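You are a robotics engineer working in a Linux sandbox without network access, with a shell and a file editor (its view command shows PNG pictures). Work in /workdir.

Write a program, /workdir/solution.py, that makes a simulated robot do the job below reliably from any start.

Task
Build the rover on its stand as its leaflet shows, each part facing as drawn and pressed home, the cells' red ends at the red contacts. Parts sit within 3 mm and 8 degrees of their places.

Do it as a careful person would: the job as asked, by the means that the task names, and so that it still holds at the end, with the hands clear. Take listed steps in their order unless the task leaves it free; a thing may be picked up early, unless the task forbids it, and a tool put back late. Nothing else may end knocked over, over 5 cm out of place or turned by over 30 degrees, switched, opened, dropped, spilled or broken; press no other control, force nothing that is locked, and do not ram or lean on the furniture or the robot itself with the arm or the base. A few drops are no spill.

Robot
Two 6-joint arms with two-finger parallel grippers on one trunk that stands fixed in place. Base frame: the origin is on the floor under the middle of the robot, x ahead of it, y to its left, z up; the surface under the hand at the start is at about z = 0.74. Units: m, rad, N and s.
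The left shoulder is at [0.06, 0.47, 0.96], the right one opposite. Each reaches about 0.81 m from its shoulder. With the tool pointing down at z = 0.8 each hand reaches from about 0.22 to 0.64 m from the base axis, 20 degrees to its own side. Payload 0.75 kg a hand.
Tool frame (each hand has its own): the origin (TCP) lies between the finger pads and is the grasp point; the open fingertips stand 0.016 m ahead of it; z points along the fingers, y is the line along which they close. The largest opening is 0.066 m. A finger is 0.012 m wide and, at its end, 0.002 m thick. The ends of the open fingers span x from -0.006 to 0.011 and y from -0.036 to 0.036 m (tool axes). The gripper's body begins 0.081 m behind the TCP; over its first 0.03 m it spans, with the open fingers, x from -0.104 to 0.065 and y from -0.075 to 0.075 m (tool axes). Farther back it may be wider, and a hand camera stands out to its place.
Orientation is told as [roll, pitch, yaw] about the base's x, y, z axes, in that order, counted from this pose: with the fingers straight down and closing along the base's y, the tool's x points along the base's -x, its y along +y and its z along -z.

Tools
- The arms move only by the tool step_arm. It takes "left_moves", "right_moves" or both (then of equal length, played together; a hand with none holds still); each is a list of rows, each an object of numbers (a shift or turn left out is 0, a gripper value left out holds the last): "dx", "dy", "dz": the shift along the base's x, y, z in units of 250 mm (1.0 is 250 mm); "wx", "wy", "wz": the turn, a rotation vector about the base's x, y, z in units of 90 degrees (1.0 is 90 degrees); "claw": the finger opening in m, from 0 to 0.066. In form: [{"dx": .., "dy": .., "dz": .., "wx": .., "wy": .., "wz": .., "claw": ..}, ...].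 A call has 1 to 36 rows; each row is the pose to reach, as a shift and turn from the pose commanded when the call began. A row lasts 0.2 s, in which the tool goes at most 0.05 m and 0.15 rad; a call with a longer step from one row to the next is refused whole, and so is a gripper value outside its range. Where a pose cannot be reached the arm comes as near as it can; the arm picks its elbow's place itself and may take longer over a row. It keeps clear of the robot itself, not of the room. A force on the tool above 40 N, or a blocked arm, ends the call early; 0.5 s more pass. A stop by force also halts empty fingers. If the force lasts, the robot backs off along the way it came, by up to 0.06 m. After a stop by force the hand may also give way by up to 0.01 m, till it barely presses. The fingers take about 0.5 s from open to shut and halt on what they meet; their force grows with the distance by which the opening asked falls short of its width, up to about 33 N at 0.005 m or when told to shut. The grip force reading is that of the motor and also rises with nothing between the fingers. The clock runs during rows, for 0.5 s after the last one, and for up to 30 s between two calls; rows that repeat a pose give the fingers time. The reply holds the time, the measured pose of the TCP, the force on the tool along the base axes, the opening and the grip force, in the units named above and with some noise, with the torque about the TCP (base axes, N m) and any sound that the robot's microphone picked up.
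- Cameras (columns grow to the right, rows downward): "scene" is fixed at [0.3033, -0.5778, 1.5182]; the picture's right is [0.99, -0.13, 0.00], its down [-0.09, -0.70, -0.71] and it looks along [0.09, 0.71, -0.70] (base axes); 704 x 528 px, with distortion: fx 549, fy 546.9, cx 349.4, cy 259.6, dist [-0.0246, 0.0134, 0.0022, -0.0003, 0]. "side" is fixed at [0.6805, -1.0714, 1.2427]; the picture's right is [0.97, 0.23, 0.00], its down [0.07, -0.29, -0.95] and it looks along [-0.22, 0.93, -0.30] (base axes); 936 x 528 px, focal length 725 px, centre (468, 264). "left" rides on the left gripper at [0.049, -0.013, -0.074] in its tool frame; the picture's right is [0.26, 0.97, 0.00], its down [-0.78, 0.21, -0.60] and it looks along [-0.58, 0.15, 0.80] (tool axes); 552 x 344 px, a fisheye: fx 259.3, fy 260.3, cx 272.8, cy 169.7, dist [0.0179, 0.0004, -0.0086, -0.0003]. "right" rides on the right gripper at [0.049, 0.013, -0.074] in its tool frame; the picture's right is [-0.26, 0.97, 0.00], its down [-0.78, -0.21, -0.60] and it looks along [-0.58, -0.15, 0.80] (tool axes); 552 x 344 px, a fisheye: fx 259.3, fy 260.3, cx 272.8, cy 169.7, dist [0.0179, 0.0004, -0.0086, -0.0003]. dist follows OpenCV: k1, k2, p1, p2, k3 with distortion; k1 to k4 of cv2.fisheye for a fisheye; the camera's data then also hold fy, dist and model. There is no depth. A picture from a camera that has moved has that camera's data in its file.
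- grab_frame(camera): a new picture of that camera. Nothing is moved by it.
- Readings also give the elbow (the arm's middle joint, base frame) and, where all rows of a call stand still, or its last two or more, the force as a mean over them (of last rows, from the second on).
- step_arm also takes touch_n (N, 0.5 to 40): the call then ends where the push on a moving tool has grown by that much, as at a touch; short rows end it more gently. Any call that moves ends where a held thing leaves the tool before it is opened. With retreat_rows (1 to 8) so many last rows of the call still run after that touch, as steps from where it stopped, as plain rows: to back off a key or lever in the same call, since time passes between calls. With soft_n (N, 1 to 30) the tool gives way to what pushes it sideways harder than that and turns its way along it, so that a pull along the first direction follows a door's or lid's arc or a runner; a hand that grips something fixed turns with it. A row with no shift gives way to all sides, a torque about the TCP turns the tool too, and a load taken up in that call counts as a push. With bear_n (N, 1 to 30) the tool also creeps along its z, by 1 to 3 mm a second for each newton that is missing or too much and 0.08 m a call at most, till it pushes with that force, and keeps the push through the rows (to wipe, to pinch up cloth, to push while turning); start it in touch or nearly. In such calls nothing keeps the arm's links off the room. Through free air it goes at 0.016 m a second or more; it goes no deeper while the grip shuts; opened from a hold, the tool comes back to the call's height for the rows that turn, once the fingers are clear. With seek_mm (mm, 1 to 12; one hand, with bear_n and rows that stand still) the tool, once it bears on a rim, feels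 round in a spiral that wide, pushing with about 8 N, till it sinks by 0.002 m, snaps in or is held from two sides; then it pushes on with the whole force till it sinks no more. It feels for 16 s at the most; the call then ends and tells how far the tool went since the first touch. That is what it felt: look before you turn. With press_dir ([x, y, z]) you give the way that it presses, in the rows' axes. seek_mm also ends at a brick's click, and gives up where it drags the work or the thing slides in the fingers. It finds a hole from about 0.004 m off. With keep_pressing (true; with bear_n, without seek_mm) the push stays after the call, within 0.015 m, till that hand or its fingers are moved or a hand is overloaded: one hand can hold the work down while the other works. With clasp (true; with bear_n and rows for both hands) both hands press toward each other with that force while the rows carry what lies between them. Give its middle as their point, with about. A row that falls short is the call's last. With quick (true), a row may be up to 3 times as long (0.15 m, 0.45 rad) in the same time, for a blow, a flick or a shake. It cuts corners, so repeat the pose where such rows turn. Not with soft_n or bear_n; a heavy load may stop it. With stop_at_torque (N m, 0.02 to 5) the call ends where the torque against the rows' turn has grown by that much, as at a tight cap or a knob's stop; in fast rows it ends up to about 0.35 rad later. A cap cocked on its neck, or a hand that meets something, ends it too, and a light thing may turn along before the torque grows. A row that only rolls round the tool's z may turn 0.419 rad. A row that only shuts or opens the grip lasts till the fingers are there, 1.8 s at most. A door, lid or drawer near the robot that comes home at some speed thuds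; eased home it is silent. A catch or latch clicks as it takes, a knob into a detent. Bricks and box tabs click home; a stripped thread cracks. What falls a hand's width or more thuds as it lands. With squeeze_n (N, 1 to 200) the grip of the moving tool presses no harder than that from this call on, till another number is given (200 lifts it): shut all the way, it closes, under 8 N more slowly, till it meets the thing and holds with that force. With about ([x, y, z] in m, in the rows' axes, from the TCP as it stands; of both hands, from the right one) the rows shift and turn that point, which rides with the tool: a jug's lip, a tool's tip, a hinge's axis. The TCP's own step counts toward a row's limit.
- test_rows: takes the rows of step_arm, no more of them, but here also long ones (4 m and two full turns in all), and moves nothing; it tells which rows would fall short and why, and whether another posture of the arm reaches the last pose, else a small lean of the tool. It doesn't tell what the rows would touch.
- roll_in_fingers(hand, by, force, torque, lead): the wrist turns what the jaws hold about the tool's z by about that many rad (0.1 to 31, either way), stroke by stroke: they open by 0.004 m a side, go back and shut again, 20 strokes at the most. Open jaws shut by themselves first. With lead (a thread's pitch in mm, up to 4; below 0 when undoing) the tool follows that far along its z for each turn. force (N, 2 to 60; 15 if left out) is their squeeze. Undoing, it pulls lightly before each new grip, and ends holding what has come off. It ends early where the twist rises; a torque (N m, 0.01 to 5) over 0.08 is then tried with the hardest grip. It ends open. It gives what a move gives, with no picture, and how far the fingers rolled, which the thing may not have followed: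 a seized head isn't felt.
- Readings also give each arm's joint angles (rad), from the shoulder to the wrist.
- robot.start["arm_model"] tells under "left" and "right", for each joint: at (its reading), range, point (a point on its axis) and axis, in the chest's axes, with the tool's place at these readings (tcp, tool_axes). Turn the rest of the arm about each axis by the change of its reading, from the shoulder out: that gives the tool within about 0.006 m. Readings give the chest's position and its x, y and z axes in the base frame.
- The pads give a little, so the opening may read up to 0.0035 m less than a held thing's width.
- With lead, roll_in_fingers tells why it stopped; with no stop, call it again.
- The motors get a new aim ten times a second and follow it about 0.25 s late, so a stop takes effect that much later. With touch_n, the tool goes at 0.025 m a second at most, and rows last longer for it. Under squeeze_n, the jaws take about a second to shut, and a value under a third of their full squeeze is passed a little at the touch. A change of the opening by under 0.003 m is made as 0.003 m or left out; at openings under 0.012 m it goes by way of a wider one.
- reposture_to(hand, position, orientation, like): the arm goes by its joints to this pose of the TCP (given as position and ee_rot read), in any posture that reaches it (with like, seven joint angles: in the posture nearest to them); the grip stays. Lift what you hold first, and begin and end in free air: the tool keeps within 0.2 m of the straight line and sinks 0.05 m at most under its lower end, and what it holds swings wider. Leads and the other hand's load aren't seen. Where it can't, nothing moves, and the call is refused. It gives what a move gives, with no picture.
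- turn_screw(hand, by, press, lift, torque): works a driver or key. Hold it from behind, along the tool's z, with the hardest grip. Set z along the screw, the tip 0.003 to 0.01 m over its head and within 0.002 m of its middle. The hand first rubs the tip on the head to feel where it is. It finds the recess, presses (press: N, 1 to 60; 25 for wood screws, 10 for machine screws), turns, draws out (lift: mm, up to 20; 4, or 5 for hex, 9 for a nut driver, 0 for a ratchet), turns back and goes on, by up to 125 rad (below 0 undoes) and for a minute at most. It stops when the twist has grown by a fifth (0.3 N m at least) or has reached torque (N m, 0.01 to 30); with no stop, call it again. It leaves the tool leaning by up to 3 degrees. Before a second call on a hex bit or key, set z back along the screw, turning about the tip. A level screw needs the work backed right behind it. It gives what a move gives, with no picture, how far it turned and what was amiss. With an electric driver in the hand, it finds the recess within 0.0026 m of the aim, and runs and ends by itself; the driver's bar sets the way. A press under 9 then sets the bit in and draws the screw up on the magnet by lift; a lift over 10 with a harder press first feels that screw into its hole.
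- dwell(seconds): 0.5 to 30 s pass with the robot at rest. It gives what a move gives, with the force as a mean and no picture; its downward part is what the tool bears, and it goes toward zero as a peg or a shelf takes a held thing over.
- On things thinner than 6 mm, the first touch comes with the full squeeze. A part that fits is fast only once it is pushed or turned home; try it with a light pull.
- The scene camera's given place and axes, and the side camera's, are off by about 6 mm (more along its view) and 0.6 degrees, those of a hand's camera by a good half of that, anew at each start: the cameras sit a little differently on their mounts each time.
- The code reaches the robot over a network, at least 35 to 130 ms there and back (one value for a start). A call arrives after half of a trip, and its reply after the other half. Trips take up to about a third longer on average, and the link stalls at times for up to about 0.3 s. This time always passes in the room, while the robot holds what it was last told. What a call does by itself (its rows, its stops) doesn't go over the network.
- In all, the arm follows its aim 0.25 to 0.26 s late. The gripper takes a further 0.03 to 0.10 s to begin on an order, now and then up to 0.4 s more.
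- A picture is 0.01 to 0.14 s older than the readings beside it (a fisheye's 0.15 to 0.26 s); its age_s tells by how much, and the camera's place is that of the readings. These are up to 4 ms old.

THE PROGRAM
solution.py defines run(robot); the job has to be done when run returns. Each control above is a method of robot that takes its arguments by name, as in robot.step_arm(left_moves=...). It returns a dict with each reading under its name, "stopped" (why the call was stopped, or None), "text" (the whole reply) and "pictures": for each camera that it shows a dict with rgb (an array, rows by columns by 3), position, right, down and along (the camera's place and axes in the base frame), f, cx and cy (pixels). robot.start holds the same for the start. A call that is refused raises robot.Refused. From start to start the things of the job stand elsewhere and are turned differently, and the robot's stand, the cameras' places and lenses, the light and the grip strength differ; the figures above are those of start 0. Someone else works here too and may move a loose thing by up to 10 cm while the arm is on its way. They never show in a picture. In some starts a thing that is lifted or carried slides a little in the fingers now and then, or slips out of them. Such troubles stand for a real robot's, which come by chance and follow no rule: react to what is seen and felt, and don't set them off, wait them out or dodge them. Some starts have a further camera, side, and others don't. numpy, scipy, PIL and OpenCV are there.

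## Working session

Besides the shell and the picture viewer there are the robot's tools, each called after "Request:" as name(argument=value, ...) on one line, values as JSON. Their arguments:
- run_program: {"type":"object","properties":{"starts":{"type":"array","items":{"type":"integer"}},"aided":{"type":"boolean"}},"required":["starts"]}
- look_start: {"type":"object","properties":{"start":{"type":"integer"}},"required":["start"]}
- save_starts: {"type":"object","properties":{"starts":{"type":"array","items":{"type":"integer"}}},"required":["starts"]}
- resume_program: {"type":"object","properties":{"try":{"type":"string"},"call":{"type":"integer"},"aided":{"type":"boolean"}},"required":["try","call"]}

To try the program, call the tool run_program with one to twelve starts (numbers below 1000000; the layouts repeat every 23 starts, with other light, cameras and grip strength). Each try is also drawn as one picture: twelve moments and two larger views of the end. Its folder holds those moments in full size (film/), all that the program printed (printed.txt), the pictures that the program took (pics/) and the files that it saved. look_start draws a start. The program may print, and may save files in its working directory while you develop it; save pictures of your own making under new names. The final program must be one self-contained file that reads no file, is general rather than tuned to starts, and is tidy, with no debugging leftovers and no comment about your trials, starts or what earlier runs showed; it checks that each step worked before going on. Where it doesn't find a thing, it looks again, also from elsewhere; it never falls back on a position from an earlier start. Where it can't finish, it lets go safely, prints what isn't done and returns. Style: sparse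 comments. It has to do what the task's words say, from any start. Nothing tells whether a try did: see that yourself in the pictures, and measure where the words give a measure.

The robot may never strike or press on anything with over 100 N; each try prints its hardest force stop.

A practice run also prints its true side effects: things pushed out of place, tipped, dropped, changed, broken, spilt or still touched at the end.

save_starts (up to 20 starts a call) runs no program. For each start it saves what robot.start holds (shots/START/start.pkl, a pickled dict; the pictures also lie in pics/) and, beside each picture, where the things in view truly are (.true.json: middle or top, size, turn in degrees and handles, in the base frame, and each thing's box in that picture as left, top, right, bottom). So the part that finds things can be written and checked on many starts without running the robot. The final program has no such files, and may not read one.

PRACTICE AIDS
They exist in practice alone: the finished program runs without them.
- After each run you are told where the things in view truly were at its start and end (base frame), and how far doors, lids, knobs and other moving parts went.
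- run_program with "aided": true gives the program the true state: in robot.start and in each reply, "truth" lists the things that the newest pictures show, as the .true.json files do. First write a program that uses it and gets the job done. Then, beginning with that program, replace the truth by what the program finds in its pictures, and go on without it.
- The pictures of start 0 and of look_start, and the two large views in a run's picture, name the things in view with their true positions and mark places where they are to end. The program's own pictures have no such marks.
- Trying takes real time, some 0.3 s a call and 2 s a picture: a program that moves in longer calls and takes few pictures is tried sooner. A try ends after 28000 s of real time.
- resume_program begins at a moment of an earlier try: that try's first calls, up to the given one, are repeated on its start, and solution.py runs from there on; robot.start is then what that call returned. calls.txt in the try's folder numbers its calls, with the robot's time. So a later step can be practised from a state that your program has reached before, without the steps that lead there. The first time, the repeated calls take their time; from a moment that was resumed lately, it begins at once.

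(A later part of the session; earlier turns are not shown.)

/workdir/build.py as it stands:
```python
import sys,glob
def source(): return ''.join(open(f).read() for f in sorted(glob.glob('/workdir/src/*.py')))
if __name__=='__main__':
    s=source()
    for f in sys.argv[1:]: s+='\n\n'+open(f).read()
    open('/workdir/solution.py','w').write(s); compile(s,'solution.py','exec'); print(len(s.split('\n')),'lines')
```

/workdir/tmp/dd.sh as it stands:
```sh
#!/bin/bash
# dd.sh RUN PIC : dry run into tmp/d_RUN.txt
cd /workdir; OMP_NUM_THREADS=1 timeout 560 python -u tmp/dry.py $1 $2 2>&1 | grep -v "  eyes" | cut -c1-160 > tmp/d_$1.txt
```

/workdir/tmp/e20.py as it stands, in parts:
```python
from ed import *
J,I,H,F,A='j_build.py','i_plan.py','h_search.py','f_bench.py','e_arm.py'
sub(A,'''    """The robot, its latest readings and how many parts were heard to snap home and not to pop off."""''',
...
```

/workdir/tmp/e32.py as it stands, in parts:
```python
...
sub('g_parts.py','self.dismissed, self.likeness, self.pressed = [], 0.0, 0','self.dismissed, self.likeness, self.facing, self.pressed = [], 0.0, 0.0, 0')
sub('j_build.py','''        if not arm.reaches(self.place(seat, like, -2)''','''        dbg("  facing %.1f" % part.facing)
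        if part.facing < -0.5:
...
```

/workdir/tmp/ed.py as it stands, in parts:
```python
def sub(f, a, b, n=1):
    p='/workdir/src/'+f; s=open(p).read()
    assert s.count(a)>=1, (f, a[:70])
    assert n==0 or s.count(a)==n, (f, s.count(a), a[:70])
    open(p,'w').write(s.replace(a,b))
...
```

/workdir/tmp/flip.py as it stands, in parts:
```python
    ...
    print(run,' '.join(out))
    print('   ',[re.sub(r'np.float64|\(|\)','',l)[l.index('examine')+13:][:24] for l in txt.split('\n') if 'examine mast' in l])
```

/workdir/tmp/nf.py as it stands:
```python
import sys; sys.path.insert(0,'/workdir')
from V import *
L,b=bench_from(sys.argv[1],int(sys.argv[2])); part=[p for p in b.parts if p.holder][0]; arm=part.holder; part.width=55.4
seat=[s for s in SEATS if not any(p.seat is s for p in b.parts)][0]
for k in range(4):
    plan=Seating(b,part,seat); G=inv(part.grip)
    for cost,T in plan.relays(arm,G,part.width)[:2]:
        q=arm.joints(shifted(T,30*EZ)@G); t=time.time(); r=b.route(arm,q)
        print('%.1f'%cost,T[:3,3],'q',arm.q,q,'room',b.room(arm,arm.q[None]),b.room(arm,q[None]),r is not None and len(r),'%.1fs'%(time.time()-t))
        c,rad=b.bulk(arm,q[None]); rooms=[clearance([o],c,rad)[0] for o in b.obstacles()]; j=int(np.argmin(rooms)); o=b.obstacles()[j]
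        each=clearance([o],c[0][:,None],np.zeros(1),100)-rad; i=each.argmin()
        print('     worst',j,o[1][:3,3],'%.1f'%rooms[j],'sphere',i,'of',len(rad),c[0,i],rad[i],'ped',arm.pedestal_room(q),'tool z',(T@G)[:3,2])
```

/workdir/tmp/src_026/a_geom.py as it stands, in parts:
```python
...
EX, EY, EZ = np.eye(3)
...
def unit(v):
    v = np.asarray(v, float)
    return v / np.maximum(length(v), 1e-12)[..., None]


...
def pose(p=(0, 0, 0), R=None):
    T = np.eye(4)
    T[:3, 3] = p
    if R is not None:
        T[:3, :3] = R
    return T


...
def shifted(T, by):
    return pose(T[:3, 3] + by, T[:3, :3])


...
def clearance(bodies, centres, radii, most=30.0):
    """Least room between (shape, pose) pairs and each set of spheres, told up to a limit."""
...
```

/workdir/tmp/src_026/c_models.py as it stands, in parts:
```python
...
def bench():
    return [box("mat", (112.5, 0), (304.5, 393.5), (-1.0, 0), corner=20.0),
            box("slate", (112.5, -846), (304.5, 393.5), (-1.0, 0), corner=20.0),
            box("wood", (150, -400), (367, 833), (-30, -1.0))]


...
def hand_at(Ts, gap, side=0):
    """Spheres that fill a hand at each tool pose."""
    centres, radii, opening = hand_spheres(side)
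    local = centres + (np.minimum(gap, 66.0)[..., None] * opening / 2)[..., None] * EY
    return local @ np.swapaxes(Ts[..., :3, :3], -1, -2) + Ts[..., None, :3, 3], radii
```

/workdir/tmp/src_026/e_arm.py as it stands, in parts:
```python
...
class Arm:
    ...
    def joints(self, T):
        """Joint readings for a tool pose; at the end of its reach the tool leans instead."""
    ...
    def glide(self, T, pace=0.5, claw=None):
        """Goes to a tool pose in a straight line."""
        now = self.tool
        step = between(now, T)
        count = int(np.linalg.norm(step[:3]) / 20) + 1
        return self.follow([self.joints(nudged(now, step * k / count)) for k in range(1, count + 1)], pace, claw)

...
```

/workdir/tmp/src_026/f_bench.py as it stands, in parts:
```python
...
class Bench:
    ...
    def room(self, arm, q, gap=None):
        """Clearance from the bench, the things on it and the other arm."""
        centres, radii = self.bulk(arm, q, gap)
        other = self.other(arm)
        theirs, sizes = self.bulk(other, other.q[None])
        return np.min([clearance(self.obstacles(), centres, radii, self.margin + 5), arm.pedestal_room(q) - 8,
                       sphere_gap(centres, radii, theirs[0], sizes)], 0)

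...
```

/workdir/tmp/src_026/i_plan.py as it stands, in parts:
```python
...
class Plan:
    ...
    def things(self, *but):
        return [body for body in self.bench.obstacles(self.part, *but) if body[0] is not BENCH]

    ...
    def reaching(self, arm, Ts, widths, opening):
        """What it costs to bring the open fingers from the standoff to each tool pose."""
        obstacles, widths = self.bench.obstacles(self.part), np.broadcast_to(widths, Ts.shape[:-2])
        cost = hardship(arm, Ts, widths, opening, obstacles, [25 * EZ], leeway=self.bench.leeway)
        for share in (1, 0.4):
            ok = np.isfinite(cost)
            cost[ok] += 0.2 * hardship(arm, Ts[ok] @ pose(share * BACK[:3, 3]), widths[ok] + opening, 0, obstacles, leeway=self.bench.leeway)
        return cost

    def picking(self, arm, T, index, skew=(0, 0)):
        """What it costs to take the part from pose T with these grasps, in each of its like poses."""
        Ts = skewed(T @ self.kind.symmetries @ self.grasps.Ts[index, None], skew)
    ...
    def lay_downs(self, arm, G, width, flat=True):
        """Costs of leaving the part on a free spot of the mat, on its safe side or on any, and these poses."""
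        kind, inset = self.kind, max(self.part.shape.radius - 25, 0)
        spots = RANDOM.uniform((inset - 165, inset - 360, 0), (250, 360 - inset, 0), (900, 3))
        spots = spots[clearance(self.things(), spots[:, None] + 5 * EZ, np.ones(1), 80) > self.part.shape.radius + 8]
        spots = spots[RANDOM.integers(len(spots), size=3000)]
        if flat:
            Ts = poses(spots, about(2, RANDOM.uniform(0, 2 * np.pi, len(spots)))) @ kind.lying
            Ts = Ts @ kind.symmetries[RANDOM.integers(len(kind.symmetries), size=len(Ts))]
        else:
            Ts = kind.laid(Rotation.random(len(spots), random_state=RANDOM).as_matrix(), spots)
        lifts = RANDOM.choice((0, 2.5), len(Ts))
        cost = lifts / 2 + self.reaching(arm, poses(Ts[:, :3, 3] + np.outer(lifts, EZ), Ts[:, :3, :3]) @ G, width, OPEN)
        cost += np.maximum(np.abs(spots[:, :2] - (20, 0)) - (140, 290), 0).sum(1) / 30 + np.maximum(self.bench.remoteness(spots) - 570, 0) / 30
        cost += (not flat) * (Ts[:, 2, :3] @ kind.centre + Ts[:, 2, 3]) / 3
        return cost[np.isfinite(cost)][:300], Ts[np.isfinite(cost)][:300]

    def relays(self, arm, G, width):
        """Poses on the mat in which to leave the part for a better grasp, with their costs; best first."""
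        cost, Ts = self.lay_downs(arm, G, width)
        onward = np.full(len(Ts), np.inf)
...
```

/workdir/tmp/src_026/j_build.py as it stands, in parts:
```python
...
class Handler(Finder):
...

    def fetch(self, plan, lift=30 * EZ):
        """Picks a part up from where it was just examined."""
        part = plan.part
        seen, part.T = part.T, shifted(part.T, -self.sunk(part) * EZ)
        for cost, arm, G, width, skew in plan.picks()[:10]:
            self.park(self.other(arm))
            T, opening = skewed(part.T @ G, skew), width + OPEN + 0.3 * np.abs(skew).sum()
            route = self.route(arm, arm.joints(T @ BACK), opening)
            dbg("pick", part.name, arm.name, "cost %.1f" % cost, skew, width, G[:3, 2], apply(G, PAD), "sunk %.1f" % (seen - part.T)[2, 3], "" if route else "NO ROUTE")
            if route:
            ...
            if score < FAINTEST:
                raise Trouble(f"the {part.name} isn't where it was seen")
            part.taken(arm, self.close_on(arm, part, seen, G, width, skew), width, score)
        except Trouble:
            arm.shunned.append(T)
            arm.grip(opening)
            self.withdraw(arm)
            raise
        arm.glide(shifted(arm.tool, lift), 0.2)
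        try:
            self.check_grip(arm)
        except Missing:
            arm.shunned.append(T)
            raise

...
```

```bash
cd /workdir; c(){ grep -n "" runs/026_start$1/dbg.txt | grep -v "  feel\|  press\|  eyes\|  lift" | sed 's/np.float64//g' | grep -B$3 -A$4 -- "$2" | cut -d: -f2- | cut -c1-190; echo; }; c 108 "sat askew" 7 24; c 107 "sat askew" 6 10; c 110 "isn't where" 3 26; c 104 "fuse can't" 2 12
```

```text
 206 c121 p37 after cell True 2 0.86 [-0.1  0.3 -0.1] 0.2 w [5.5 6. ] rss 486
 219 c126 p39 examine fuse [1.9 1.8 1.8] [(0.9605178044815239)] ((3.6598470518251385), (0.07750886727656335))
 219 c126 p39 lies fuse 385.6 116.5 0
 219 c126 p39 pick fuse right cost 21.1 (15, 0) 19.0 [-1.  0.  0.] [ 3.6  0.  15. ] sunk -0.4 
 238 c139 p40 closed fuse [-0.5 -0.5] gap 21.1 of 19.0 32.7
 240 c141 p41 grip fuse 1.15 gap 21.1 [-2.1  0.4 -0.8  0.6 -2.6 -0.9] 
 245 c143 p42 grip fuse 1.24 gap 17.9 [-5.3 -0.1  2.5  1.4 17.6  0.1] 
 255 c148 p42 !! the fuse sat askew in the fingers
 262 c152 p44 examine fuse [1.9 1.8 1.8] [(1.2751548196768172)] ((3.863248154779445), (0.042592312071519166))
 262 c152 p44 lies fuse 130.8 89.8 0
 262 c152 p44 pick fuse right cost 17.1 (0, 0) 19.0 [1. 0. 0.] [-3.6  0.  15. ] sunk 0.4 
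 277 c161 p45 closed fuse [-0.3  0.2] gap 0.0 of 19.0 25.8
 280 c163 p45 !! the fuse isn't between the fingers
 286 c167 p47 examine fuse [-0.5 -0.5 -0.6] [(-0.5478225850795462)] ((13.315120024586875), (2.0338800407828046))
 291 c169 p48 examine fuse [-0.7 -0.7 -0.7] [(-0.7232063867793203)] ((16.979914903372926), (2.203114988109515))
 291 c169 p48 !! the fuse isn't where it was seen
 300 c175 p51 identify fuse [-100.3 -116.8    5. ] [1.9 1.9] 2
 309 c179 p53 examine fuse [2.1 2.1 2.1] [(1.286782431014165)] ((0.5332933619441342), (0.03649888704767254))
 309 c179 p53 lies fuse 200.9 88.8 0
 309 c179 p53 pick fuse right cost 16.9 (0, 0) 19.0 [-1.  0.  0.] [ 3.6 -0.  15. ] sunk 0.0 
 327 c191 p54 closed fuse [ 2.2 -0.1] gap 17.8 of 19.0 33.3
 329 c193 p55 grip fuse 1.60 gap 17.8 [-0.7 -0.3 -1.  -0.2  5.8 -0.4] 
 329 c193 p55 next fuse right [('finish', inf), ('set_down', 15.9)]
 336 c195 p56 grip fuse 1.68 gap 17.8 [ 0.  -0.1  0.6  0.2 -2.2 -0.6] 
 354 c208 p58 examine fuse [1.9 1.9 1.9] [(1.2687778776395997)] ((1.0813028674991367), (0.075693920937898))
 354 c208 p58 lies fuse 236.0 118.8 0
 359 c209 p58 pick fuse left cost 10.0 (0, 0) 20.0 [ 1. -0.  0.] [-3.6  0.  10. ] sunk -0.4 
 379 c223 p59 closed fuse [1.  0.1] gap 18.9 of 20.0 10.1
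 381 c225 p60 grip fuse 1.49 gap 18.9 [-0.1  0.3 -0.2 -0.4  3.9  0.4] 
 381 c225 p60 next fuse left [('finish', inf), ('hand_over', 8.7)]
 391 c228 p61 grip fuse 1.25 gap 18.9 [ 0.  -0.1 -0.1 -0.3  0.2 -0.1] 
 412 c244 p62 closed fuse [-3.  -0.5] gap 17.8 of 19.0 32.9

1006 c645 p149 facing 1.9
1006 c645 p149 lies mast 355.4 118.2 0
1006 c645 p149 pick mast right cost 10.1 (0, -12) 34.0 [-1.   0.  -0.3] [ 0.  0. 93.] sunk -2.2 
1032 c660 p150 closed mast [-1.1 -0.5] gap 34.7 of 34.0 30.7
1034 c662 p151 grip mast 0.47 gap 34.7 [-1.7  1.  -0.3 -8.   0.2  1. ] 
1042 c665 p152 grip mast 0.81 gap 34.1 [-0.   0.2 -0.9 -0.8  0.   0.2] 
1049 c670 p152 !! the mast sat askew in the fingers
1055 c674 p154 examine mast [1.  0.8 0.7] [(0.8259026723778934)] ((3.160210732838697), (0.009952683703622232))
1055 c674 p154 facing 2.0
1055 c674 p154 lies mast 163.1 83.5 0
1055 c674 p154 pick mast right cost 7.3 (0, 0) 34.0 [-1.   0.   0.3] [ 0.  0. 93.] sunk -1.4 
1079 c684 p155 closed mast [-0.5 -0.1] gap 32.9 of 34.0 33.1
1081 c686 p156 grip mast 0.78 gap 32.9 [ 0.2 -0.6 -0.7 -0.5  0.4 -0.3] 
1081 c686 p156 next mast right [('finish', inf), ('hand_over', 8.6)]
1092 c689 p157 grip mast 0.80 gap 32.9 [ 1.4 -0.9  7.5 -1.4 -6.2 -0.5] 
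1114 c704 p158 closed mast [-2.5 -0.4] gap 13.3 of 14.0 33.2
1123 c709 p159 grip mast 0.55 gap 13.0 [-5.1 -0.8  3.7  1.8 -4.5  1.3] 

 802 c521 p125 examine bumper [1.6 1.6 1.5] [(1.4150473839320525)] ((1.9508318126858162), (0.05182860516167767))
 802 c521 p125 lies bumper 92.9 77.1 0
 802 c521 p125 pick bumper left cost 0.5 (0, 0) 12.0 [ 0.   0.3 -1. ] [ 0.  0. 17.] sunk 0.2 
 814 c526 p126 !! the bumper isn't where it was seen
 820 c530 p128 examine bumper [0.4 0.3 0.3] [(0.21942840286854637)] ((29.072743700111765), (0.09284851843594243))
 824 c532 p129 examine bumper [0.8 0.7 0.7] [(0.7123227845419987)] ((40.250686850357425), (0.10261960761761857))
 824 c532 p129 lies bumper 99.5 77.1 0
 824 c532 p129 pick bumper left cost 0.5 (0, 0) 12.0 [ 0.  0. -1.] [ 0.  0. 14.] sunk -0.2 
 847 c547 p130 closed bumper [-0.   0.6] gap 10.9 of 12.0 33.2
 849 c549 p131 grip bumper 0.97 gap 10.9 [ 2.7  0.3  1.2  0.4  2.2 -0.8] 
 849 c549 p131 next bumper left [('finish', 0.6)]
 863 c553 p132 grip bumper 1.01 gap 10.8 [-0.1 -0.8  1.1  3.3 -4.4  1.1] 
 869 c557 p134 watch bumper 0.70 gap 10.8 [ 3.5 -0.3 -3.9 -0.9  1.4 -0.2] 
 871 c560 p136 watch bumper 1.01 gap 10.8 [13.9 -0.1 -0.6 -0.1 -0.3  0.2] 
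 874 c563 p138 watch bumper 1.12 gap 10.8 [ 0.2  0.5  0.2 -1.7  1.1 -0.5] 
 874 c563 p138 peck bumper 0
 881 c566 p139 touch right [ 74.    0.  101.5] [ 0.1  0.6 -0.8] cost 2.6 gap 0.0
 889 c573 p139 hold
 925 c598 p140 slid 0.1
 925 c599 p141 watch bumper 1.06 gap 10.8 [ 0.4  0.6  0.1 -0.9 -0.2  0.9] 
 925 c599 p141 unsnapped bumper [ 0.   0.7  2.2  0.5  1.  -1. ]
 930 c604 p144 after bumper False 2 1.35 [-0.3  0.4  1.9] 1.9 w [6.5 7.2] rss 475
 939 c609 p146 examine bumper [1.4 1.4 1.4] [(1.3429688770101156)] ((1.0586098489523188), (0.030067961791805257))
 943 c611 p147 examine bumper [1.3 1.3 1.3] [(1.1603537411367437)] ((0.8154320503356437), (0.03828601837317768))
 943 c611 p147 lies bumper 1.9 0.5 0
 948 c613 p148 touch left [-104.2    0.    76.9] [-0.1  0.  -1. ] cost 0.1 gap 0.0
 959 c621 p149 touch right [ 74.    0.  101.5] [-0.   0.7 -0.7] cost 3.4 gap 0.0
 972 c633 p149 hold
 974 c636 p149   ~ None heard: snap
 987 c645 p150 slid 0.4

 218 c129 p39 examine fuse [1.5 1.4 1.4] [(0.9757854400623425)] ((1.190100304329962), (0.13872003120184942))
 218 c129 p39 lies fuse 130.8 109.0 0
 218 c129 p39 !! the fuse can't be reached
 227 c133 p41 examine fuse [1.7 1.7 1.7] [(1.3113719868668812)] ((1.4635581330444918), (0.10543108512111497))
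 227 c133 p41 lies fuse 130.3 109.1 0
 227 c133 p41 !! the fuse can't be reached
 235 c137 p43 examine fuse [1.5 1.5 1.5] [(1.0498766997573006)] ((0.8404423650352625), (0.056463601933343516))
 235 c137 p43 lies fuse 130.7 107.0 0
 235 c137 p43 pick fuse right cost 17.6 (-15, 0) 19.0 [ 0.9 -0.   0.5] [-2.1  0.   8.8] sunk 0.7 
 256 c155 p44 closed fuse [-1.4 -1.3] gap 18.0 of 19.0 31.2
 258 c157 p45 grip fuse 1.48 gap 18.0 [ 0.2 -0.2 -0.3  0.2  3.3 -0.5] 
 258 c157 p45 next fuse right [('finish', inf), ('hand_over', 10.1)]
 262 c159 p46 grip fuse 1.31 gap 18.0 [ 0.8 -0.  -0.3  0.1 -1.7  0.1] 
 280 c171 p47 closed fuse [0.  0.2] gap 4.1 of 5.0 32.5
 287 c176 p48 grip fuse 0.72 gap 4.1 [-0.5 -0.1  1.2  0.7 -1.2  0.2] 
 287 c176 p48 next fuse left [('finish', 0.3)]
 300 c180 p49 grip fuse 0.71 gap 4.1 [-0.6  0.1  1.2 -0.9 -0.3  0.6] 
 311 c185 p51 watch fuse 0.74 gap 4.1 [ 1.  -0.3 -1.1  0.5  2.8  0.2] 
```

```bash
cd /workdir/tmp; python - <<'E'
from ed import *
sub('i_plan.py','''        """What it costs to bring the open fingers from the standoff to each tool pose."""''','''        """What it costs to bring the open fingers from the standoff to each tool pose, and to lift them from there."""''')
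sub('i_plan.py','''0, obstacles, leeway=self.bench.leeway)
        return cost
''','''0, obstacles, leeway=self.bench.leeway)
        ok = np.isfinite(cost)
        cost[ok] += 4 * (clearance(obstacles, *hand_at(pose(25 * EZ) @ Ts[ok], widths[ok], arm.side), 3) < 1)
        return cost
''')
sub('i_plan.py','''spots[:, None] + 5 * EZ, np.ones(1), 80)''','''spots[:, None] + np.outer((5, 40), EZ), np.ones(2), 80)''')
sub('i_plan.py','''        cost += (not flat) * (Ts[:, 2, :3] @ kind.centre + Ts[:, 2, 3]) / 3
        return cost[np.isfinite(cost)][:300], Ts[np.isfinite(cost)][:300]
''','''        cost += (not flat) * (Ts[:, 2, :3] @ kind.centre + Ts[:, 2, 3]) / 3
        cost, Ts = cost[np.isfinite(cost)][:300], Ts[np.isfinite(cost)][:300]
        for height in (0, 30):
            cost += (15 - clearance(self.things(), *hand_at(pose(height * EZ) @ Ts @ G, np.full(len(Ts), width), arm.side), 15)) / 10
        return cost, Ts
''')
sub('j_build.py','''    def fetch(self, plan, lift=30 * EZ):
''','''    def way_out(self, arm):
        """The way to lift what a hand has just taken: straight up, unless something hangs over it."""
        tool = arm.tool
        ways = [30 * unit(EZ - k * tool[:3, 2] * (1, 1, 0)) for k in (0, 1, 4)]
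        rooms = [self.room(arm, np.array([arm.joints(shifted(tool, way * k)) for k in (0.5, 1)])).min() for way in ways]
        return ways[np.argmax(np.minimum(rooms, 0) - np.arange(3))]

    def fetch(self, plan, lift=None):
''')
sub('j_build.py','arm.glide(shifted(arm.tool, lift), 0.2)','arm.glide(shifted(arm.tool, self.way_out(arm) if lift is None else lift), 0.2)')
E
cd /workdir; sed -i '$d' tmp/nf.py; sed -i '$d' tmp/nf.py; sed -i '$d' tmp/nf.py; OMP_NUM_THREADS=1 python tmp/nf.py 026_start103 182 & OMP_NUM_THREADS=1 python tmp/nf.py 026_start99 190 > tmp/o2.txt; wait; cat tmp/o2.txt
```

```text
5.8 [-122.92 -136.61   10.  ] q [0.24 0.77 1.47 1.07 0.84 1.1 ] [ 1.29  1.04  0.97 -0.8   0.6   1.25] room [9.88] [22.57] 4 1.1s
5.9 [-127.55 -127.08   10.  ] q [0.24 0.77 1.47 1.07 0.84 1.1 ] [ 1.29  1.    1.04 -0.85  0.59  1.32] room [9.88] [20.18] 4 4.1s
6.7 [ -5.92 151.68  10.  ] q [0.34 0.86 1.28 0.94 0.91 1.29] [ 0.57  0.72  1.66  1.28  0.61 -1.96] room [10.46] [25.] 3 0.0s
7.1 [ -5.46 193.16  10.  ] q [0.34 0.86 1.28 0.94 0.91 1.29] [ 1.    0.83  1.42 -0.97  1.07  2.03] room [10.46] [25.] 5 0.1s
6.8 [ 16.91 151.71  10.  ] q [0.34 0.86 1.28 0.94 0.91 1.29] [ 0.59  0.72  1.67  1.39  0.46 -1.91] room [10.46] [25.] 3 0.0s
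6.8 [-136.05   69.37   10.  ] q [0.34 0.86 1.28 0.94 0.91 1.29] [ 0.88  0.65  1.81  1.53  0.47 -2.08] room [10.46] [17.3] 4 0.6s
7.0 [-138.24  251.67   10.  ] q [0.34 0.86 1.28 0.94 0.91 1.29] [ 0.47  0.65  1.81  0.79  1.19 -2.47] room [10.46] [24.48] 3 0.0s
7.1 [-16.04 197.45  10.  ] q [0.34 0.86 1.28 0.94 0.91 1.29] [ 0.94  0.63  1.86 -1.49  0.58  2.1 ] room [10.46] [25.] 5 0.1s
6.5 [ -1.96 128.18  10.  ] q [0.34 0.86 1.28 0.94 0.91 1.29] [ 0.54  1.01  1.05  0.85  1.22 -1.93] room [10.46] [25.] 3 0.1s
6.6 [ -8.97 178.05  10.  ] q [0.34 0.86 1.28 0.94 0.91 1.29] [ 0.49  0.74  1.61  1.13  0.81 -2.03] room [10.46] [25.] 3 0.0s
```

```bash
cd /workdir; python build.py t_dev.py; rm -rf tmp/src_027; cp -r src tmp/src_027; tmp/dd.sh 026_start108 19 & tmp/dd.sh 026_start104 19; wait; grep -h "!!\|GAVE\|cpu\|Error\|rake\|NO ROUTE" tmp/d_026_start108.txt tmp/d_026_start104.txt
```

```text
2890 lines
cpu 63.156341552734375 t 964.6000000000004
  77 !! the fuse can't be reached
 540 rake range sensor [ 137.9 -152.8    7.8] [(None, 25.0), ('mast', 11.9)]
 594 !! the range sensor can't be reached
 594 !! the range sensor can't be reached
 594 !! the range sensor can't be reached
 594 rake range sensor [ 171.5 -278.3    7.5] [(None, 25.0), ('mast', 4.4)]
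cpu 58.10578012466431 t 1008.8000000000005
```

Request:
run_program(starts=[93,101,105,114,96,98,112,95], aided=false)

```text
start 93: the program ran to its end; ended at 2077 s after 1320 calls; force stops 0; side effects: none; picture: runs/027_start93/film.png
truly, at the start (base frame, m): rover wheel middle [0.555, 0.289, 0.771], turned 0.0 degrees; rover wheel middle [0.555, 0.243, 0.771], turned 0.0 degrees; rover wheel middle [0.555, 0.197, 0.771], turned 0.0 degrees; rover wheel middle [0.555, 0.151, 0.771], turned 0.0 degrees; rover cell middle [0.347, 0.14, 0.753], turned -90.0 degrees; rover cell middle [0.387, 0.14, 0.753], turned -90.0 degrees; rover computer middle [0.447, 0.237, 0.755], turned 137.0 degrees; rover heat sink middle [0.366, 0.308, 0.748], turned 55.0 degrees; motor board middle [0.477, -0.089, 0.752], turned -152.0 degrees; rover fuse middle [0.449, 0.083, 0.743], turned -91.0 degrees; rover lamp middle [0.617, -0.002, 0.752], turned 134.0 degrees; rover lamp middle [0.584, -0.427, 0.752], turned -130.0 degrees; laser scanner middle [0.372, -0.117, 0.758], turned 22.0 degrees; camera mast middle [0.642, 0.092, 0.749], turned -12.0 degrees; range sensor middle [0.676, -0.232, 0.747], turned 15.0 degrees; rover bumper middle [0.445, -0.424, 0.75], turned -34.0 degrees
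truly, at the end (base frame, m): rover wheel middle [0.419, 0.037, 0.78], turned 0.0 degrees; rover wheel middle [0.523, 0.037, 0.78], turned 0.0 degrees; rover wheel middle [0.418, -0.077, 0.78], turned 0.0 degrees; rover wheel middle [0.522, -0.077, 0.78], turned 0.0 degrees; rover cell middle [0.453, -0.02, 0.805], turned -91.0 degrees; rover cell middle [0.487, -0.02, 0.805], turned -90.0 degrees; rover computer middle [0.47, -0.02, 0.829], turned -90.0 degrees; rover heat sink middle [0.476, -0.02, 0.832], turned 90.0 degrees; motor board middle [0.443, -0.02, 0.833], turned -90.0 degrees; rover fuse middle [0.527, -0.05, 0.806], turned -89.0 degrees; rover lamp middle [0.404, -0.051, 0.808], turned 31.0 degrees; rover lamp middle [0.405, 0.011, 0.808], turned 164.0 degrees; laser scanner middle [0.55, -0.02, 0.823], turned 55.0 degrees; camera mast middle [0.403, -0.02, 0.847], turned -91.0 degrees; range sensor middle [0.375, -0.02, 0.814], turned -90.0 degrees; rover bumper middle [0.358, -0.02, 0.806], turned 90.0 degrees
t 2077 cpu 246 pics 288 calls 1320 seated 16 [] rss 560

start 101: the program ran to its end; ended at 2235 s after 1337 calls; force stops 0; side effects: none; picture: runs/027_start101/film.png
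truly, at the start (base frame, m): rover wheel middle [0.555, 0.289, 0.771], turned 0.0 degrees; rover wheel middle [0.555, 0.243, 0.771], turned 0.0 degrees; rover wheel middle [0.555, 0.197, 0.771], turned 0.0 degrees; rover wheel middle [0.555, 0.151, 0.771], turned 0.0 degrees; rover cell middle [0.347, 0.14, 0.753], turned -90.0 degrees; rover cell middle [0.387, 0.14, 0.753], turned -90.0 degrees; rover computer middle [0.346, 0.324, 0.748], turned -125.0 degrees; rover heat sink middle [0.468, 0.355, 0.748], turned -32.0 degrees; motor board middle [0.525, -0.239, 0.752], turned 82.0 degrees; rover fuse middle [0.732, -0.249, 0.743], turned -20.0 degrees; rover lamp middle [0.309, -0.214, 0.752], turned 152.0 degrees; rover lamp middle [0.516, -0.184, 0.752], turned -176.0 degrees; laser scanner middle [0.386, -0.139, 0.758], turned -23.0 degrees; camera mast middle [0.532, -0.101, 0.749], turned -87.0 degrees; range sensor middle [0.616, 0.02, 0.747], turned 158.0 degrees; rover bumper middle [0.603, -0.221, 0.752], turned 11.0 degrees
truly, at the end (base frame, m): rover wheel middle [0.418, 0.037, 0.78], turned 0.0 degrees; rover wheel middle [0.522, 0.037, 0.78], turned 0.0 degrees; rover wheel middle [0.418, -0.077, 0.78], turned 0.0 degrees; rover wheel middle [0.522, -0.077, 0.78], turned 0.0 degrees; rover cell middle [0.453, -0.02, 0.805], turned -90.0 degrees; rover cell middle [0.487, -0.02, 0.805], turned -91.0 degrees; rover computer middle [0.47, -0.02, 0.829], turned -90.0 degrees; rover heat sink middle [0.476, -0.02, 0.832], turned -179.0 degrees; motor board middle [0.443, -0.02, 0.833], turned -90.0 degrees; rover fuse middle [0.527, -0.049, 0.806], turned -89.0 degrees; rover lamp middle [0.404, 0.011, 0.808], turned -178.0 degrees; rover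 lamp middle [0.404, -0.051, 0.808], turned 127.0 degrees; laser scanner middle [0.55, -0.02, 0.823], turned -74.0 degrees; camera mast middle [0.647, -0.019, 0.753], turned 47.0 degrees; range sensor middle [0.375, -0.021, 0.814], turned -90.0 degrees; rover bumper middle [0.358, -0.021, 0.806], turned -90.0 degrees
t 2235 cpu 259 pics 314 calls 1337 seated 15 ['mast'] rss 626

start 105: the program ran to its end; ended at 1779 s after 1093 calls; force stops 0; side effects: none; picture: runs/027_start105/film.png
truly, at the start (base frame, m): rover wheel middle [0.555, 0.339, 0.771], turned 0.0 degrees; rover wheel middle [0.555, 0.293, 0.771], turned 0.0 degrees; rover wheel middle [0.555, 0.247, 0.771], turned 0.0 degrees; rover wheel middle [0.555, 0.201, 0.771], turned 0.0 degrees; rover cell middle [0.347, 0.19, 0.753], turned -90.0 degrees; rover cell middle [0.387, 0.19, 0.753], turned -90.0 degrees; rover computer middle [0.552, 0.419, 0.748], turned -154.0 degrees; rover heat sink middle [0.457, 0.236, 0.748], turned 124.0 degrees; motor board middle [0.438, -0.307, 0.749], turned 177.0 degrees; rover fuse middle [0.309, 0.03, 0.743], turned 148.0 degrees; rover lamp middle [0.663, -0.207, 0.752], turned -27.0 degrees; rover lamp middle [0.487, -0.328, 0.752], turned -123.0 degrees; laser scanner middle [0.331, -0.308, 0.758], turned 1.0 degrees; camera mast middle [0.633, 0.058, 0.749], turned -101.0 degrees; range sensor middle [0.589, -0.218, 0.75], turned 16.0 degrees; rover bumper middle [0.519, -0.092, 0.746], turned -76.0 degrees
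truly, at the end (base frame, m): rover wheel middle [0.418, 0.087, 0.78], turned 0.0 degrees; rover wheel middle [0.522, 0.087, 0.78], turned 0.0 degrees; rover wheel middle [0.418, -0.027, 0.78], turned -180.0 degrees; rover wheel middle [0.522, -0.027, 0.78], turned 0.0 degrees; rover cell middle [0.453, 0.03, 0.805], turned -91.0 degrees; rover cell middle [0.487, 0.03, 0.805], turned -90.0 degrees; rover computer middle [0.47, 0.03, 0.829], turned -90.0 degrees; rover heat sink middle [0.476, 0.03, 0.832], turned -180.0 degrees; motor board middle [0.443, 0.03, 0.833], turned -90.0 degrees; rover fuse middle [0.527, 0.001, 0.806], turned -88.0 degrees; rover lamp middle [0.404, -0.001, 0.808], turned -18.0 degrees; rover lamp middle [0.404, 0.061, 0.808], turned -134.0 degrees; laser scanner middle [0.55, 0.03, 0.823], turned -77.0 degrees; camera mast middle [0.403, 0.03, 0.847], turned -90.0 degrees; range sensor middle [0.375, 0.03, 0.814], turned -90.0 degrees; rover bumper middle [0.358, 0.03, 0.806], turned -90.0 degrees
t 1779 cpu 217 pics 233 calls 1093 seated 16 [] rss 684

start 114: the program ran to its end; ended at 1696 s after 1020 calls; force stops 0; side effects: none; picture: runs/027_start114/film.png
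truly, at the start (base frame, m): rover wheel middle [0.555, 0.289, 0.771], turned 0.0 degrees; rover wheel middle [0.555, 0.243, 0.771], turned 0.0 degrees; rover wheel middle [0.555, 0.197, 0.771], turned 0.0 degrees; rover wheel middle [0.555, 0.151, 0.771], turned 0.0 degrees; rover cell middle [0.347, 0.14, 0.753], turned -90.0 degrees; rover cell middle [0.387, 0.14, 0.753], turned -90.0 degrees; rover computer middle [0.308, 0.324, 0.748], turned -161.0 degrees; rover heat sink middle [0.635, -0.042, 0.748], turned -162.0 degrees; motor board middle [0.61, -0.294, 0.752], turned -99.0 degrees; rover fuse middle [0.551, -0.452, 0.743], turned 146.0 degrees; rover lamp middle [0.643, -0.35, 0.752], turned 10.0 degrees; rover lamp middle [0.53, -0.403, 0.752], turned -72.0 degrees; laser scanner middle [0.382, -0.114, 0.758], turned -52.0 degrees; camera mast middle [0.347, -0.285, 0.749], turned -73.0 degrees; range sensor middle [0.366, -0.37, 0.747], turned -157.0 degrees; rover bumper middle [0.304, -0.056, 0.75], turned 95.0 degrees
truly, at the end (base frame, m): rover wheel middle [0.419, 0.037, 0.78], turned 0.0 degrees; rover wheel middle [0.523, 0.037, 0.78], turned 0.0 degrees; rover wheel middle [0.418, -0.077, 0.78], turned 180.0 degrees; rover wheel middle [0.522, -0.077, 0.78], turned 0.0 degrees; rover cell middle [0.453, -0.02, 0.805], turned -90.0 degrees; rover cell middle [0.487, -0.02, 0.806], turned -90.0 degrees; rover computer middle [0.47, -0.02, 0.829], turned -90.0 degrees; rover heat sink middle [0.476, -0.02, 0.832], turned -180.0 degrees; motor board middle [0.443, -0.021, 0.833], turned -90.0 degrees; rover fuse middle [0.527, -0.05, 0.806], turned -90.0 degrees; rover lamp middle [0.405, 0.011, 0.808], turned 75.0 degrees; rover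 lamp middle [0.404, -0.051, 0.808], turned 12.0 degrees; laser scanner middle [0.55, -0.02, 0.823], turned -114.0 degrees; camera mast middle [0.403, -0.02, 0.847], turned -90.0 degrees; range sensor middle [0.375, -0.02, 0.814], turned -90.0 degrees; rover bumper middle [0.358, -0.02, 0.806], turned 91.0 degrees
t 1696 cpu 209 pics 237 calls 1020 seated 16 [] rss 594

start 96: the program ran to its end; ended at 609 s after 377 calls; force stops 0; side effects: none; picture: runs/027_start96/film.png
truly, at the start (base frame, m): rover wheel middle [0.505, 0.239, 0.771], turned 0.0 degrees; rover wheel middle [0.505, 0.193, 0.771], turned 0.0 degrees; rover wheel middle [0.505, 0.147, 0.771], turned 0.0 degrees; rover wheel middle [0.505, 0.101, 0.771], turned 0.0 degrees; rover cell middle [0.297, 0.09, 0.753], turned -90.0 degrees; rover cell middle [0.337, 0.09, 0.753], turned -90.0 degrees; rover computer middle [0.305, 0.189, 0.756], turned -23.0 degrees; rover heat sink middle [0.432, 0.084, 0.748], turned 22.0 degrees; motor board middle [0.662, -0.378, 0.752], turned -84.0 degrees; rover fuse middle [0.417, -0.437, 0.743], turned 12.0 degrees; rover lamp middle [0.518, -0.341, 0.756], turned 157.0 degrees; rover lamp middle [0.572, -0.339, 0.752], turned -24.0 degrees; laser scanner middle [0.296, -0.18, 0.758], turned 123.0 degrees; camera mast middle [0.33, -0.424, 0.749], turned -36.0 degrees; range sensor middle [0.364, -0.345, 0.747], turned -23.0 degrees; rover bumper middle [0.361, -0.234, 0.75], turned -88.0 degrees
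truly, at the end (base frame, m): rover wheel middle [0.505, 0.239, 0.771], turned 0.0 degrees; rover wheel middle [0.505, 0.193, 0.771], turned 0.0 degrees; rover wheel middle [0.505, 0.147, 0.771], turned 0.0 degrees; rover wheel middle [0.505, 0.101, 0.771], turned 0.0 degrees; rover cell middle [0.403, -0.07, 0.805], turned -89.0 degrees; rover cell middle [0.437, -0.07, 0.805], turned -89.0 degrees; rover computer middle [0.353, 0.247, 0.754], turned 91.0 degrees; rover heat sink middle [0.432, 0.084, 0.748], turned 22.0 degrees; motor board middle [0.662, -0.378, 0.752], turned -84.0 degrees; rover fuse middle [0.477, -0.099, 0.806], turned -90.0 degrees; rover lamp middle [0.354, -0.101, 0.808], turned 4.0 degrees; rover lamp middle [0.354, -0.039, 0.808], turned -147.0 degrees; laser scanner middle [0.296, -0.18, 0.758], turned 123.0 degrees; camera mast middle [0.33, -0.424, 0.749], turned -36.0 degrees; range sensor middle [0.364, -0.345, 0.747], turned -23.0 degrees; rover bumper middle [0.361, -0.234, 0.75], turned -88.0 degrees
Not finished: no place to leave the computer. Not in place: heat sink, motor board, scanner, bumper, range sensor, mast, wheel, wheel, wheel, wheel
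t 609 cpu 86 pics 99 calls 377 seated 5 ['computer'] rss 484

start 98: the program ran to its end; ended at 1576 s after 1013 calls; force stops 0; side effects: none; picture: runs/027_start98/film.png
truly, at the start (base frame, m): rover wheel middle [0.505, 0.139, 0.771], turned 0.0 degrees; rover wheel middle [0.505, 0.093, 0.771], turned 0.0 degrees; rover wheel middle [0.505, 0.047, 0.771], turned 0.0 degrees; rover wheel middle [0.505, 0.001, 0.771], turned 0.0 degrees; rover cell middle [0.297, -0.01, 0.753], turned -90.0 degrees; rover cell middle [0.337, -0.01, 0.753], turned -90.0 degrees; rover computer middle [0.403, 0.176, 0.748], turned 176.0 degrees; rover heat sink middle [0.298, -0.094, 0.748], turned 146.0 degrees; motor board middle [0.353, -0.295, 0.752], turned 155.0 degrees; rover fuse middle [0.605, -0.334, 0.743], turned 34.0 degrees; rover lamp middle [0.342, -0.45, 0.752], turned 19.0 degrees; rover lamp middle [0.498, -0.362, 0.756], turned -105.0 degrees; laser scanner middle [0.481, -0.283, 0.758], turned 169.0 degrees; camera mast middle [0.436, -0.57, 0.749], turned -33.0 degrees; range sensor middle [0.663, -0.422, 0.747], turned 57.0 degrees; rover bumper middle [0.562, -0.249, 0.75], turned -69.0 degrees
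truly, at the end (base frame, m): rover wheel middle [0.368, -0.113, 0.78], turned 0.0 degrees; rover wheel middle [0.472, -0.113, 0.78], turned 0.0 degrees; rover wheel middle [0.368, -0.227, 0.78], turned 0.0 degrees; rover wheel middle [0.472, -0.227, 0.78], turned 0.0 degrees; rover cell middle [0.403, -0.17, 0.805], turned -90.0 degrees; rover cell middle [0.437, -0.17, 0.805], turned -90.0 degrees; rover computer middle [0.42, -0.17, 0.829], turned -90.0 degrees; rover heat sink middle [0.426, -0.17, 0.832], turned 0.0 degrees; motor board middle [0.393, -0.17, 0.833], turned -90.0 degrees; rover fuse middle [0.477, -0.199, 0.806], turned 91.0 degrees; rover lamp middle [0.354, -0.139, 0.808], turned -44.0 degrees; rover lamp middle [0.354, -0.201, 0.808], turned -135.0 degrees; laser scanner middle [0.5, -0.17, 0.823], turned -179.0 degrees; camera mast middle [0.353, -0.17, 0.847], turned -92.0 degrees; range sensor middle [0.325, -0.17, 0.814], turned -90.0 degrees; rover bumper middle [0.308, -0.17, 0.806], turned 90.0 degrees
t 1576 cpu 198 pics 231 calls 1013 seated 16 [] rss 489

start 112: the program ran to its end; ended at 2671 s after 1684 calls; force stops 0; side effects: none; picture: runs/027_start112/film.png
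truly, at the start (base frame, m): rover wheel middle [0.555, 0.189, 0.771], turned 0.0 degrees; rover wheel middle [0.555, 0.143, 0.771], turned 0.0 degrees; rover wheel middle [0.555, 0.097, 0.771], turned 0.0 degrees; rover wheel middle [0.555, 0.051, 0.771], turned 0.0 degrees; rover cell middle [0.347, 0.04, 0.753], turned -90.0 degrees; rover cell middle [0.387, 0.04, 0.753], turned -90.0 degrees; rover computer middle [0.431, 0.236, 0.748], turned -78.0 degrees; rover heat sink middle [0.508, -0.22, 0.748], turned 137.0 degrees; motor board middle [0.493, 0.013, 0.752], turned 128.0 degrees; rover fuse middle [0.303, -0.213, 0.743], turned -151.0 degrees; rover lamp middle [0.696, -0.404, 0.752], turned 6.0 degrees; rover lamp middle [0.277, -0.255, 0.752], turned 177.0 degrees; laser scanner middle [0.302, -0.043, 0.758], turned -23.0 degrees; camera mast middle [0.402, -0.24, 0.749], turned 33.0 degrees; range sensor middle [0.493, -0.409, 0.749], turned -62.0 degrees; rover bumper middle [0.59, -0.191, 0.75], turned 148.0 degrees
truly, at the end (base frame, m): rover wheel middle [0.419, -0.063, 0.78], turned 0.0 degrees; rover wheel middle [0.523, -0.063, 0.78], turned 0.0 degrees; rover wheel middle [0.418, -0.177, 0.78], turned -1.0 degrees; rover wheel middle [0.522, -0.177, 0.78], turned 0.0 degrees; rover cell middle [0.453, -0.12, 0.805], turned -90.0 degrees; rover cell middle [0.487, -0.12, 0.806], turned -91.0 degrees; rover computer middle [0.47, -0.12, 0.829], turned -90.0 degrees; rover heat sink middle [0.476, -0.12, 0.832], turned 0.0 degrees; motor board middle [0.443, -0.12, 0.833], turned -90.0 degrees; rover fuse middle [0.527, -0.149, 0.806], turned -90.0 degrees; rover lamp middle [0.404, -0.089, 0.808], turned 94.0 degrees; rover lamp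 middle [0.404, -0.151, 0.808], turned 88.0 degrees; laser scanner middle [0.55, -0.12, 0.823], turned 33.0 degrees; camera mast middle [0.403, -0.12, 0.847], turned -90.0 degrees; range sensor middle [0.375, -0.12, 0.814], turned -90.0 degrees; rover bumper middle [0.358, -0.119, 0.806], turned -90.0 degrees
t 2671 cpu 265 pics 345 calls 1684 seated 16 [] rss 459

start 95: the program ran to its end; ended at 1566 s after 998 calls; force stops 0; side effects: none; picture: runs/027_start95/film.png
truly, at the start (base frame, m): rover wheel middle [0.555, 0.289, 0.771], turned 0.0 degrees; rover wheel middle [0.555, 0.243, 0.771], turned 0.0 degrees; rover wheel middle [0.555, 0.197, 0.771], turned 0.0 degrees; rover wheel middle [0.555, 0.151, 0.771], turned 0.0 degrees; rover cell middle [0.347, 0.14, 0.753], turned -90.0 degrees; rover cell middle [0.387, 0.14, 0.753], turned -90.0 degrees; rover computer middle [0.464, 0.239, 0.753], turned -153.0 degrees; rover heat sink middle [0.637, 0.126, 0.748], turned -76.0 degrees; motor board middle [0.327, -0.115, 0.752], turned -34.0 degrees; rover fuse middle [0.523, -0.241, 0.743], turned -102.0 degrees; rover lamp middle [0.297, -0.386, 0.752], turned 41.0 degrees; rover lamp middle [0.508, -0.368, 0.752], turned -54.0 degrees; laser scanner middle [0.455, 0.104, 0.758], turned 47.0 degrees; camera mast middle [0.653, -0.02, 0.749], turned -64.0 degrees; range sensor middle [0.63, -0.098, 0.747], turned 137.0 degrees; rover bumper middle [0.543, -0.159, 0.754], turned -64.0 degrees
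truly, at the end (base frame, m): rover wheel middle [0.418, 0.037, 0.78], turned 0.0 degrees; rover wheel middle [0.522, 0.037, 0.78], turned 0.0 degrees; rover wheel middle [0.419, -0.077, 0.78], turned 0.0 degrees; rover wheel middle [0.523, -0.077, 0.78], turned -180.0 degrees; rover cell middle [0.453, -0.02, 0.805], turned -90.0 degrees; rover cell middle [0.487, -0.02, 0.805], turned -91.0 degrees; rover computer middle [0.47, -0.02, 0.829], turned -90.0 degrees; rover heat sink middle [0.476, -0.02, 0.832], turned -180.0 degrees; motor board middle [0.443, -0.02, 0.833], turned -90.0 degrees; rover fuse middle [0.528, -0.049, 0.806], turned -89.0 degrees; rover lamp middle [0.404, 0.011, 0.808], turned -89.0 degrees; rover lamp middle [0.405, -0.051, 0.808], turned 71.0 degrees; laser scanner middle [0.55, -0.02, 0.823], turned -27.0 degrees; camera mast middle [0.604, 0.062, 0.749], turned -58.0 degrees; range sensor middle [0.375, -0.02, 0.814], turned -90.0 degrees; rover bumper middle [0.358, -0.02, 0.806], turned -91.0 degrees
t 1566 cpu 195 pics 230 calls 998 seated 15 ['mast'] rss 519
```

```bash
cd /workdir; ls runs | tail -20; cat tmp/s.sh; wc -l src/*.py
```

```text
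025_start78
025_start81
025_start82
025_start91
026_start103
026_start104
026_start107
026_start108
026_start109
026_start110
026_start113
026_start99
027_start101
027_start105
027_start112
027_start114
027_start93
027_start95
027_start96
027_start98
#!/bin/bash
# condensed log: s.sh RUN [regex]
sed -E 's/np\.float64\(([0-9.]{1,4})[0-9e-]*\)/\1/g; s/ +/ /g' runs/$1/dbg.txt | grep -E "${2:-pick|!!|peck|unsnap|after|GAVE|~|pressed home|unheard|no hold|next .*(hand_over|set_down)}" | cut -c1-${3:-120}
   262 src/a_geom.py
    21 src/a_zcolours.py
    77 src/b_kin.py
   178 src/c_models.py
   379 src/d_vis.py
   345 src/e_arm.py
   313 src/f_bench.py
   206 src/g_parts.py
   223 src/h_search.py
   307 src/i_plan.py
   510 src/j_build.py
  2821 total
```

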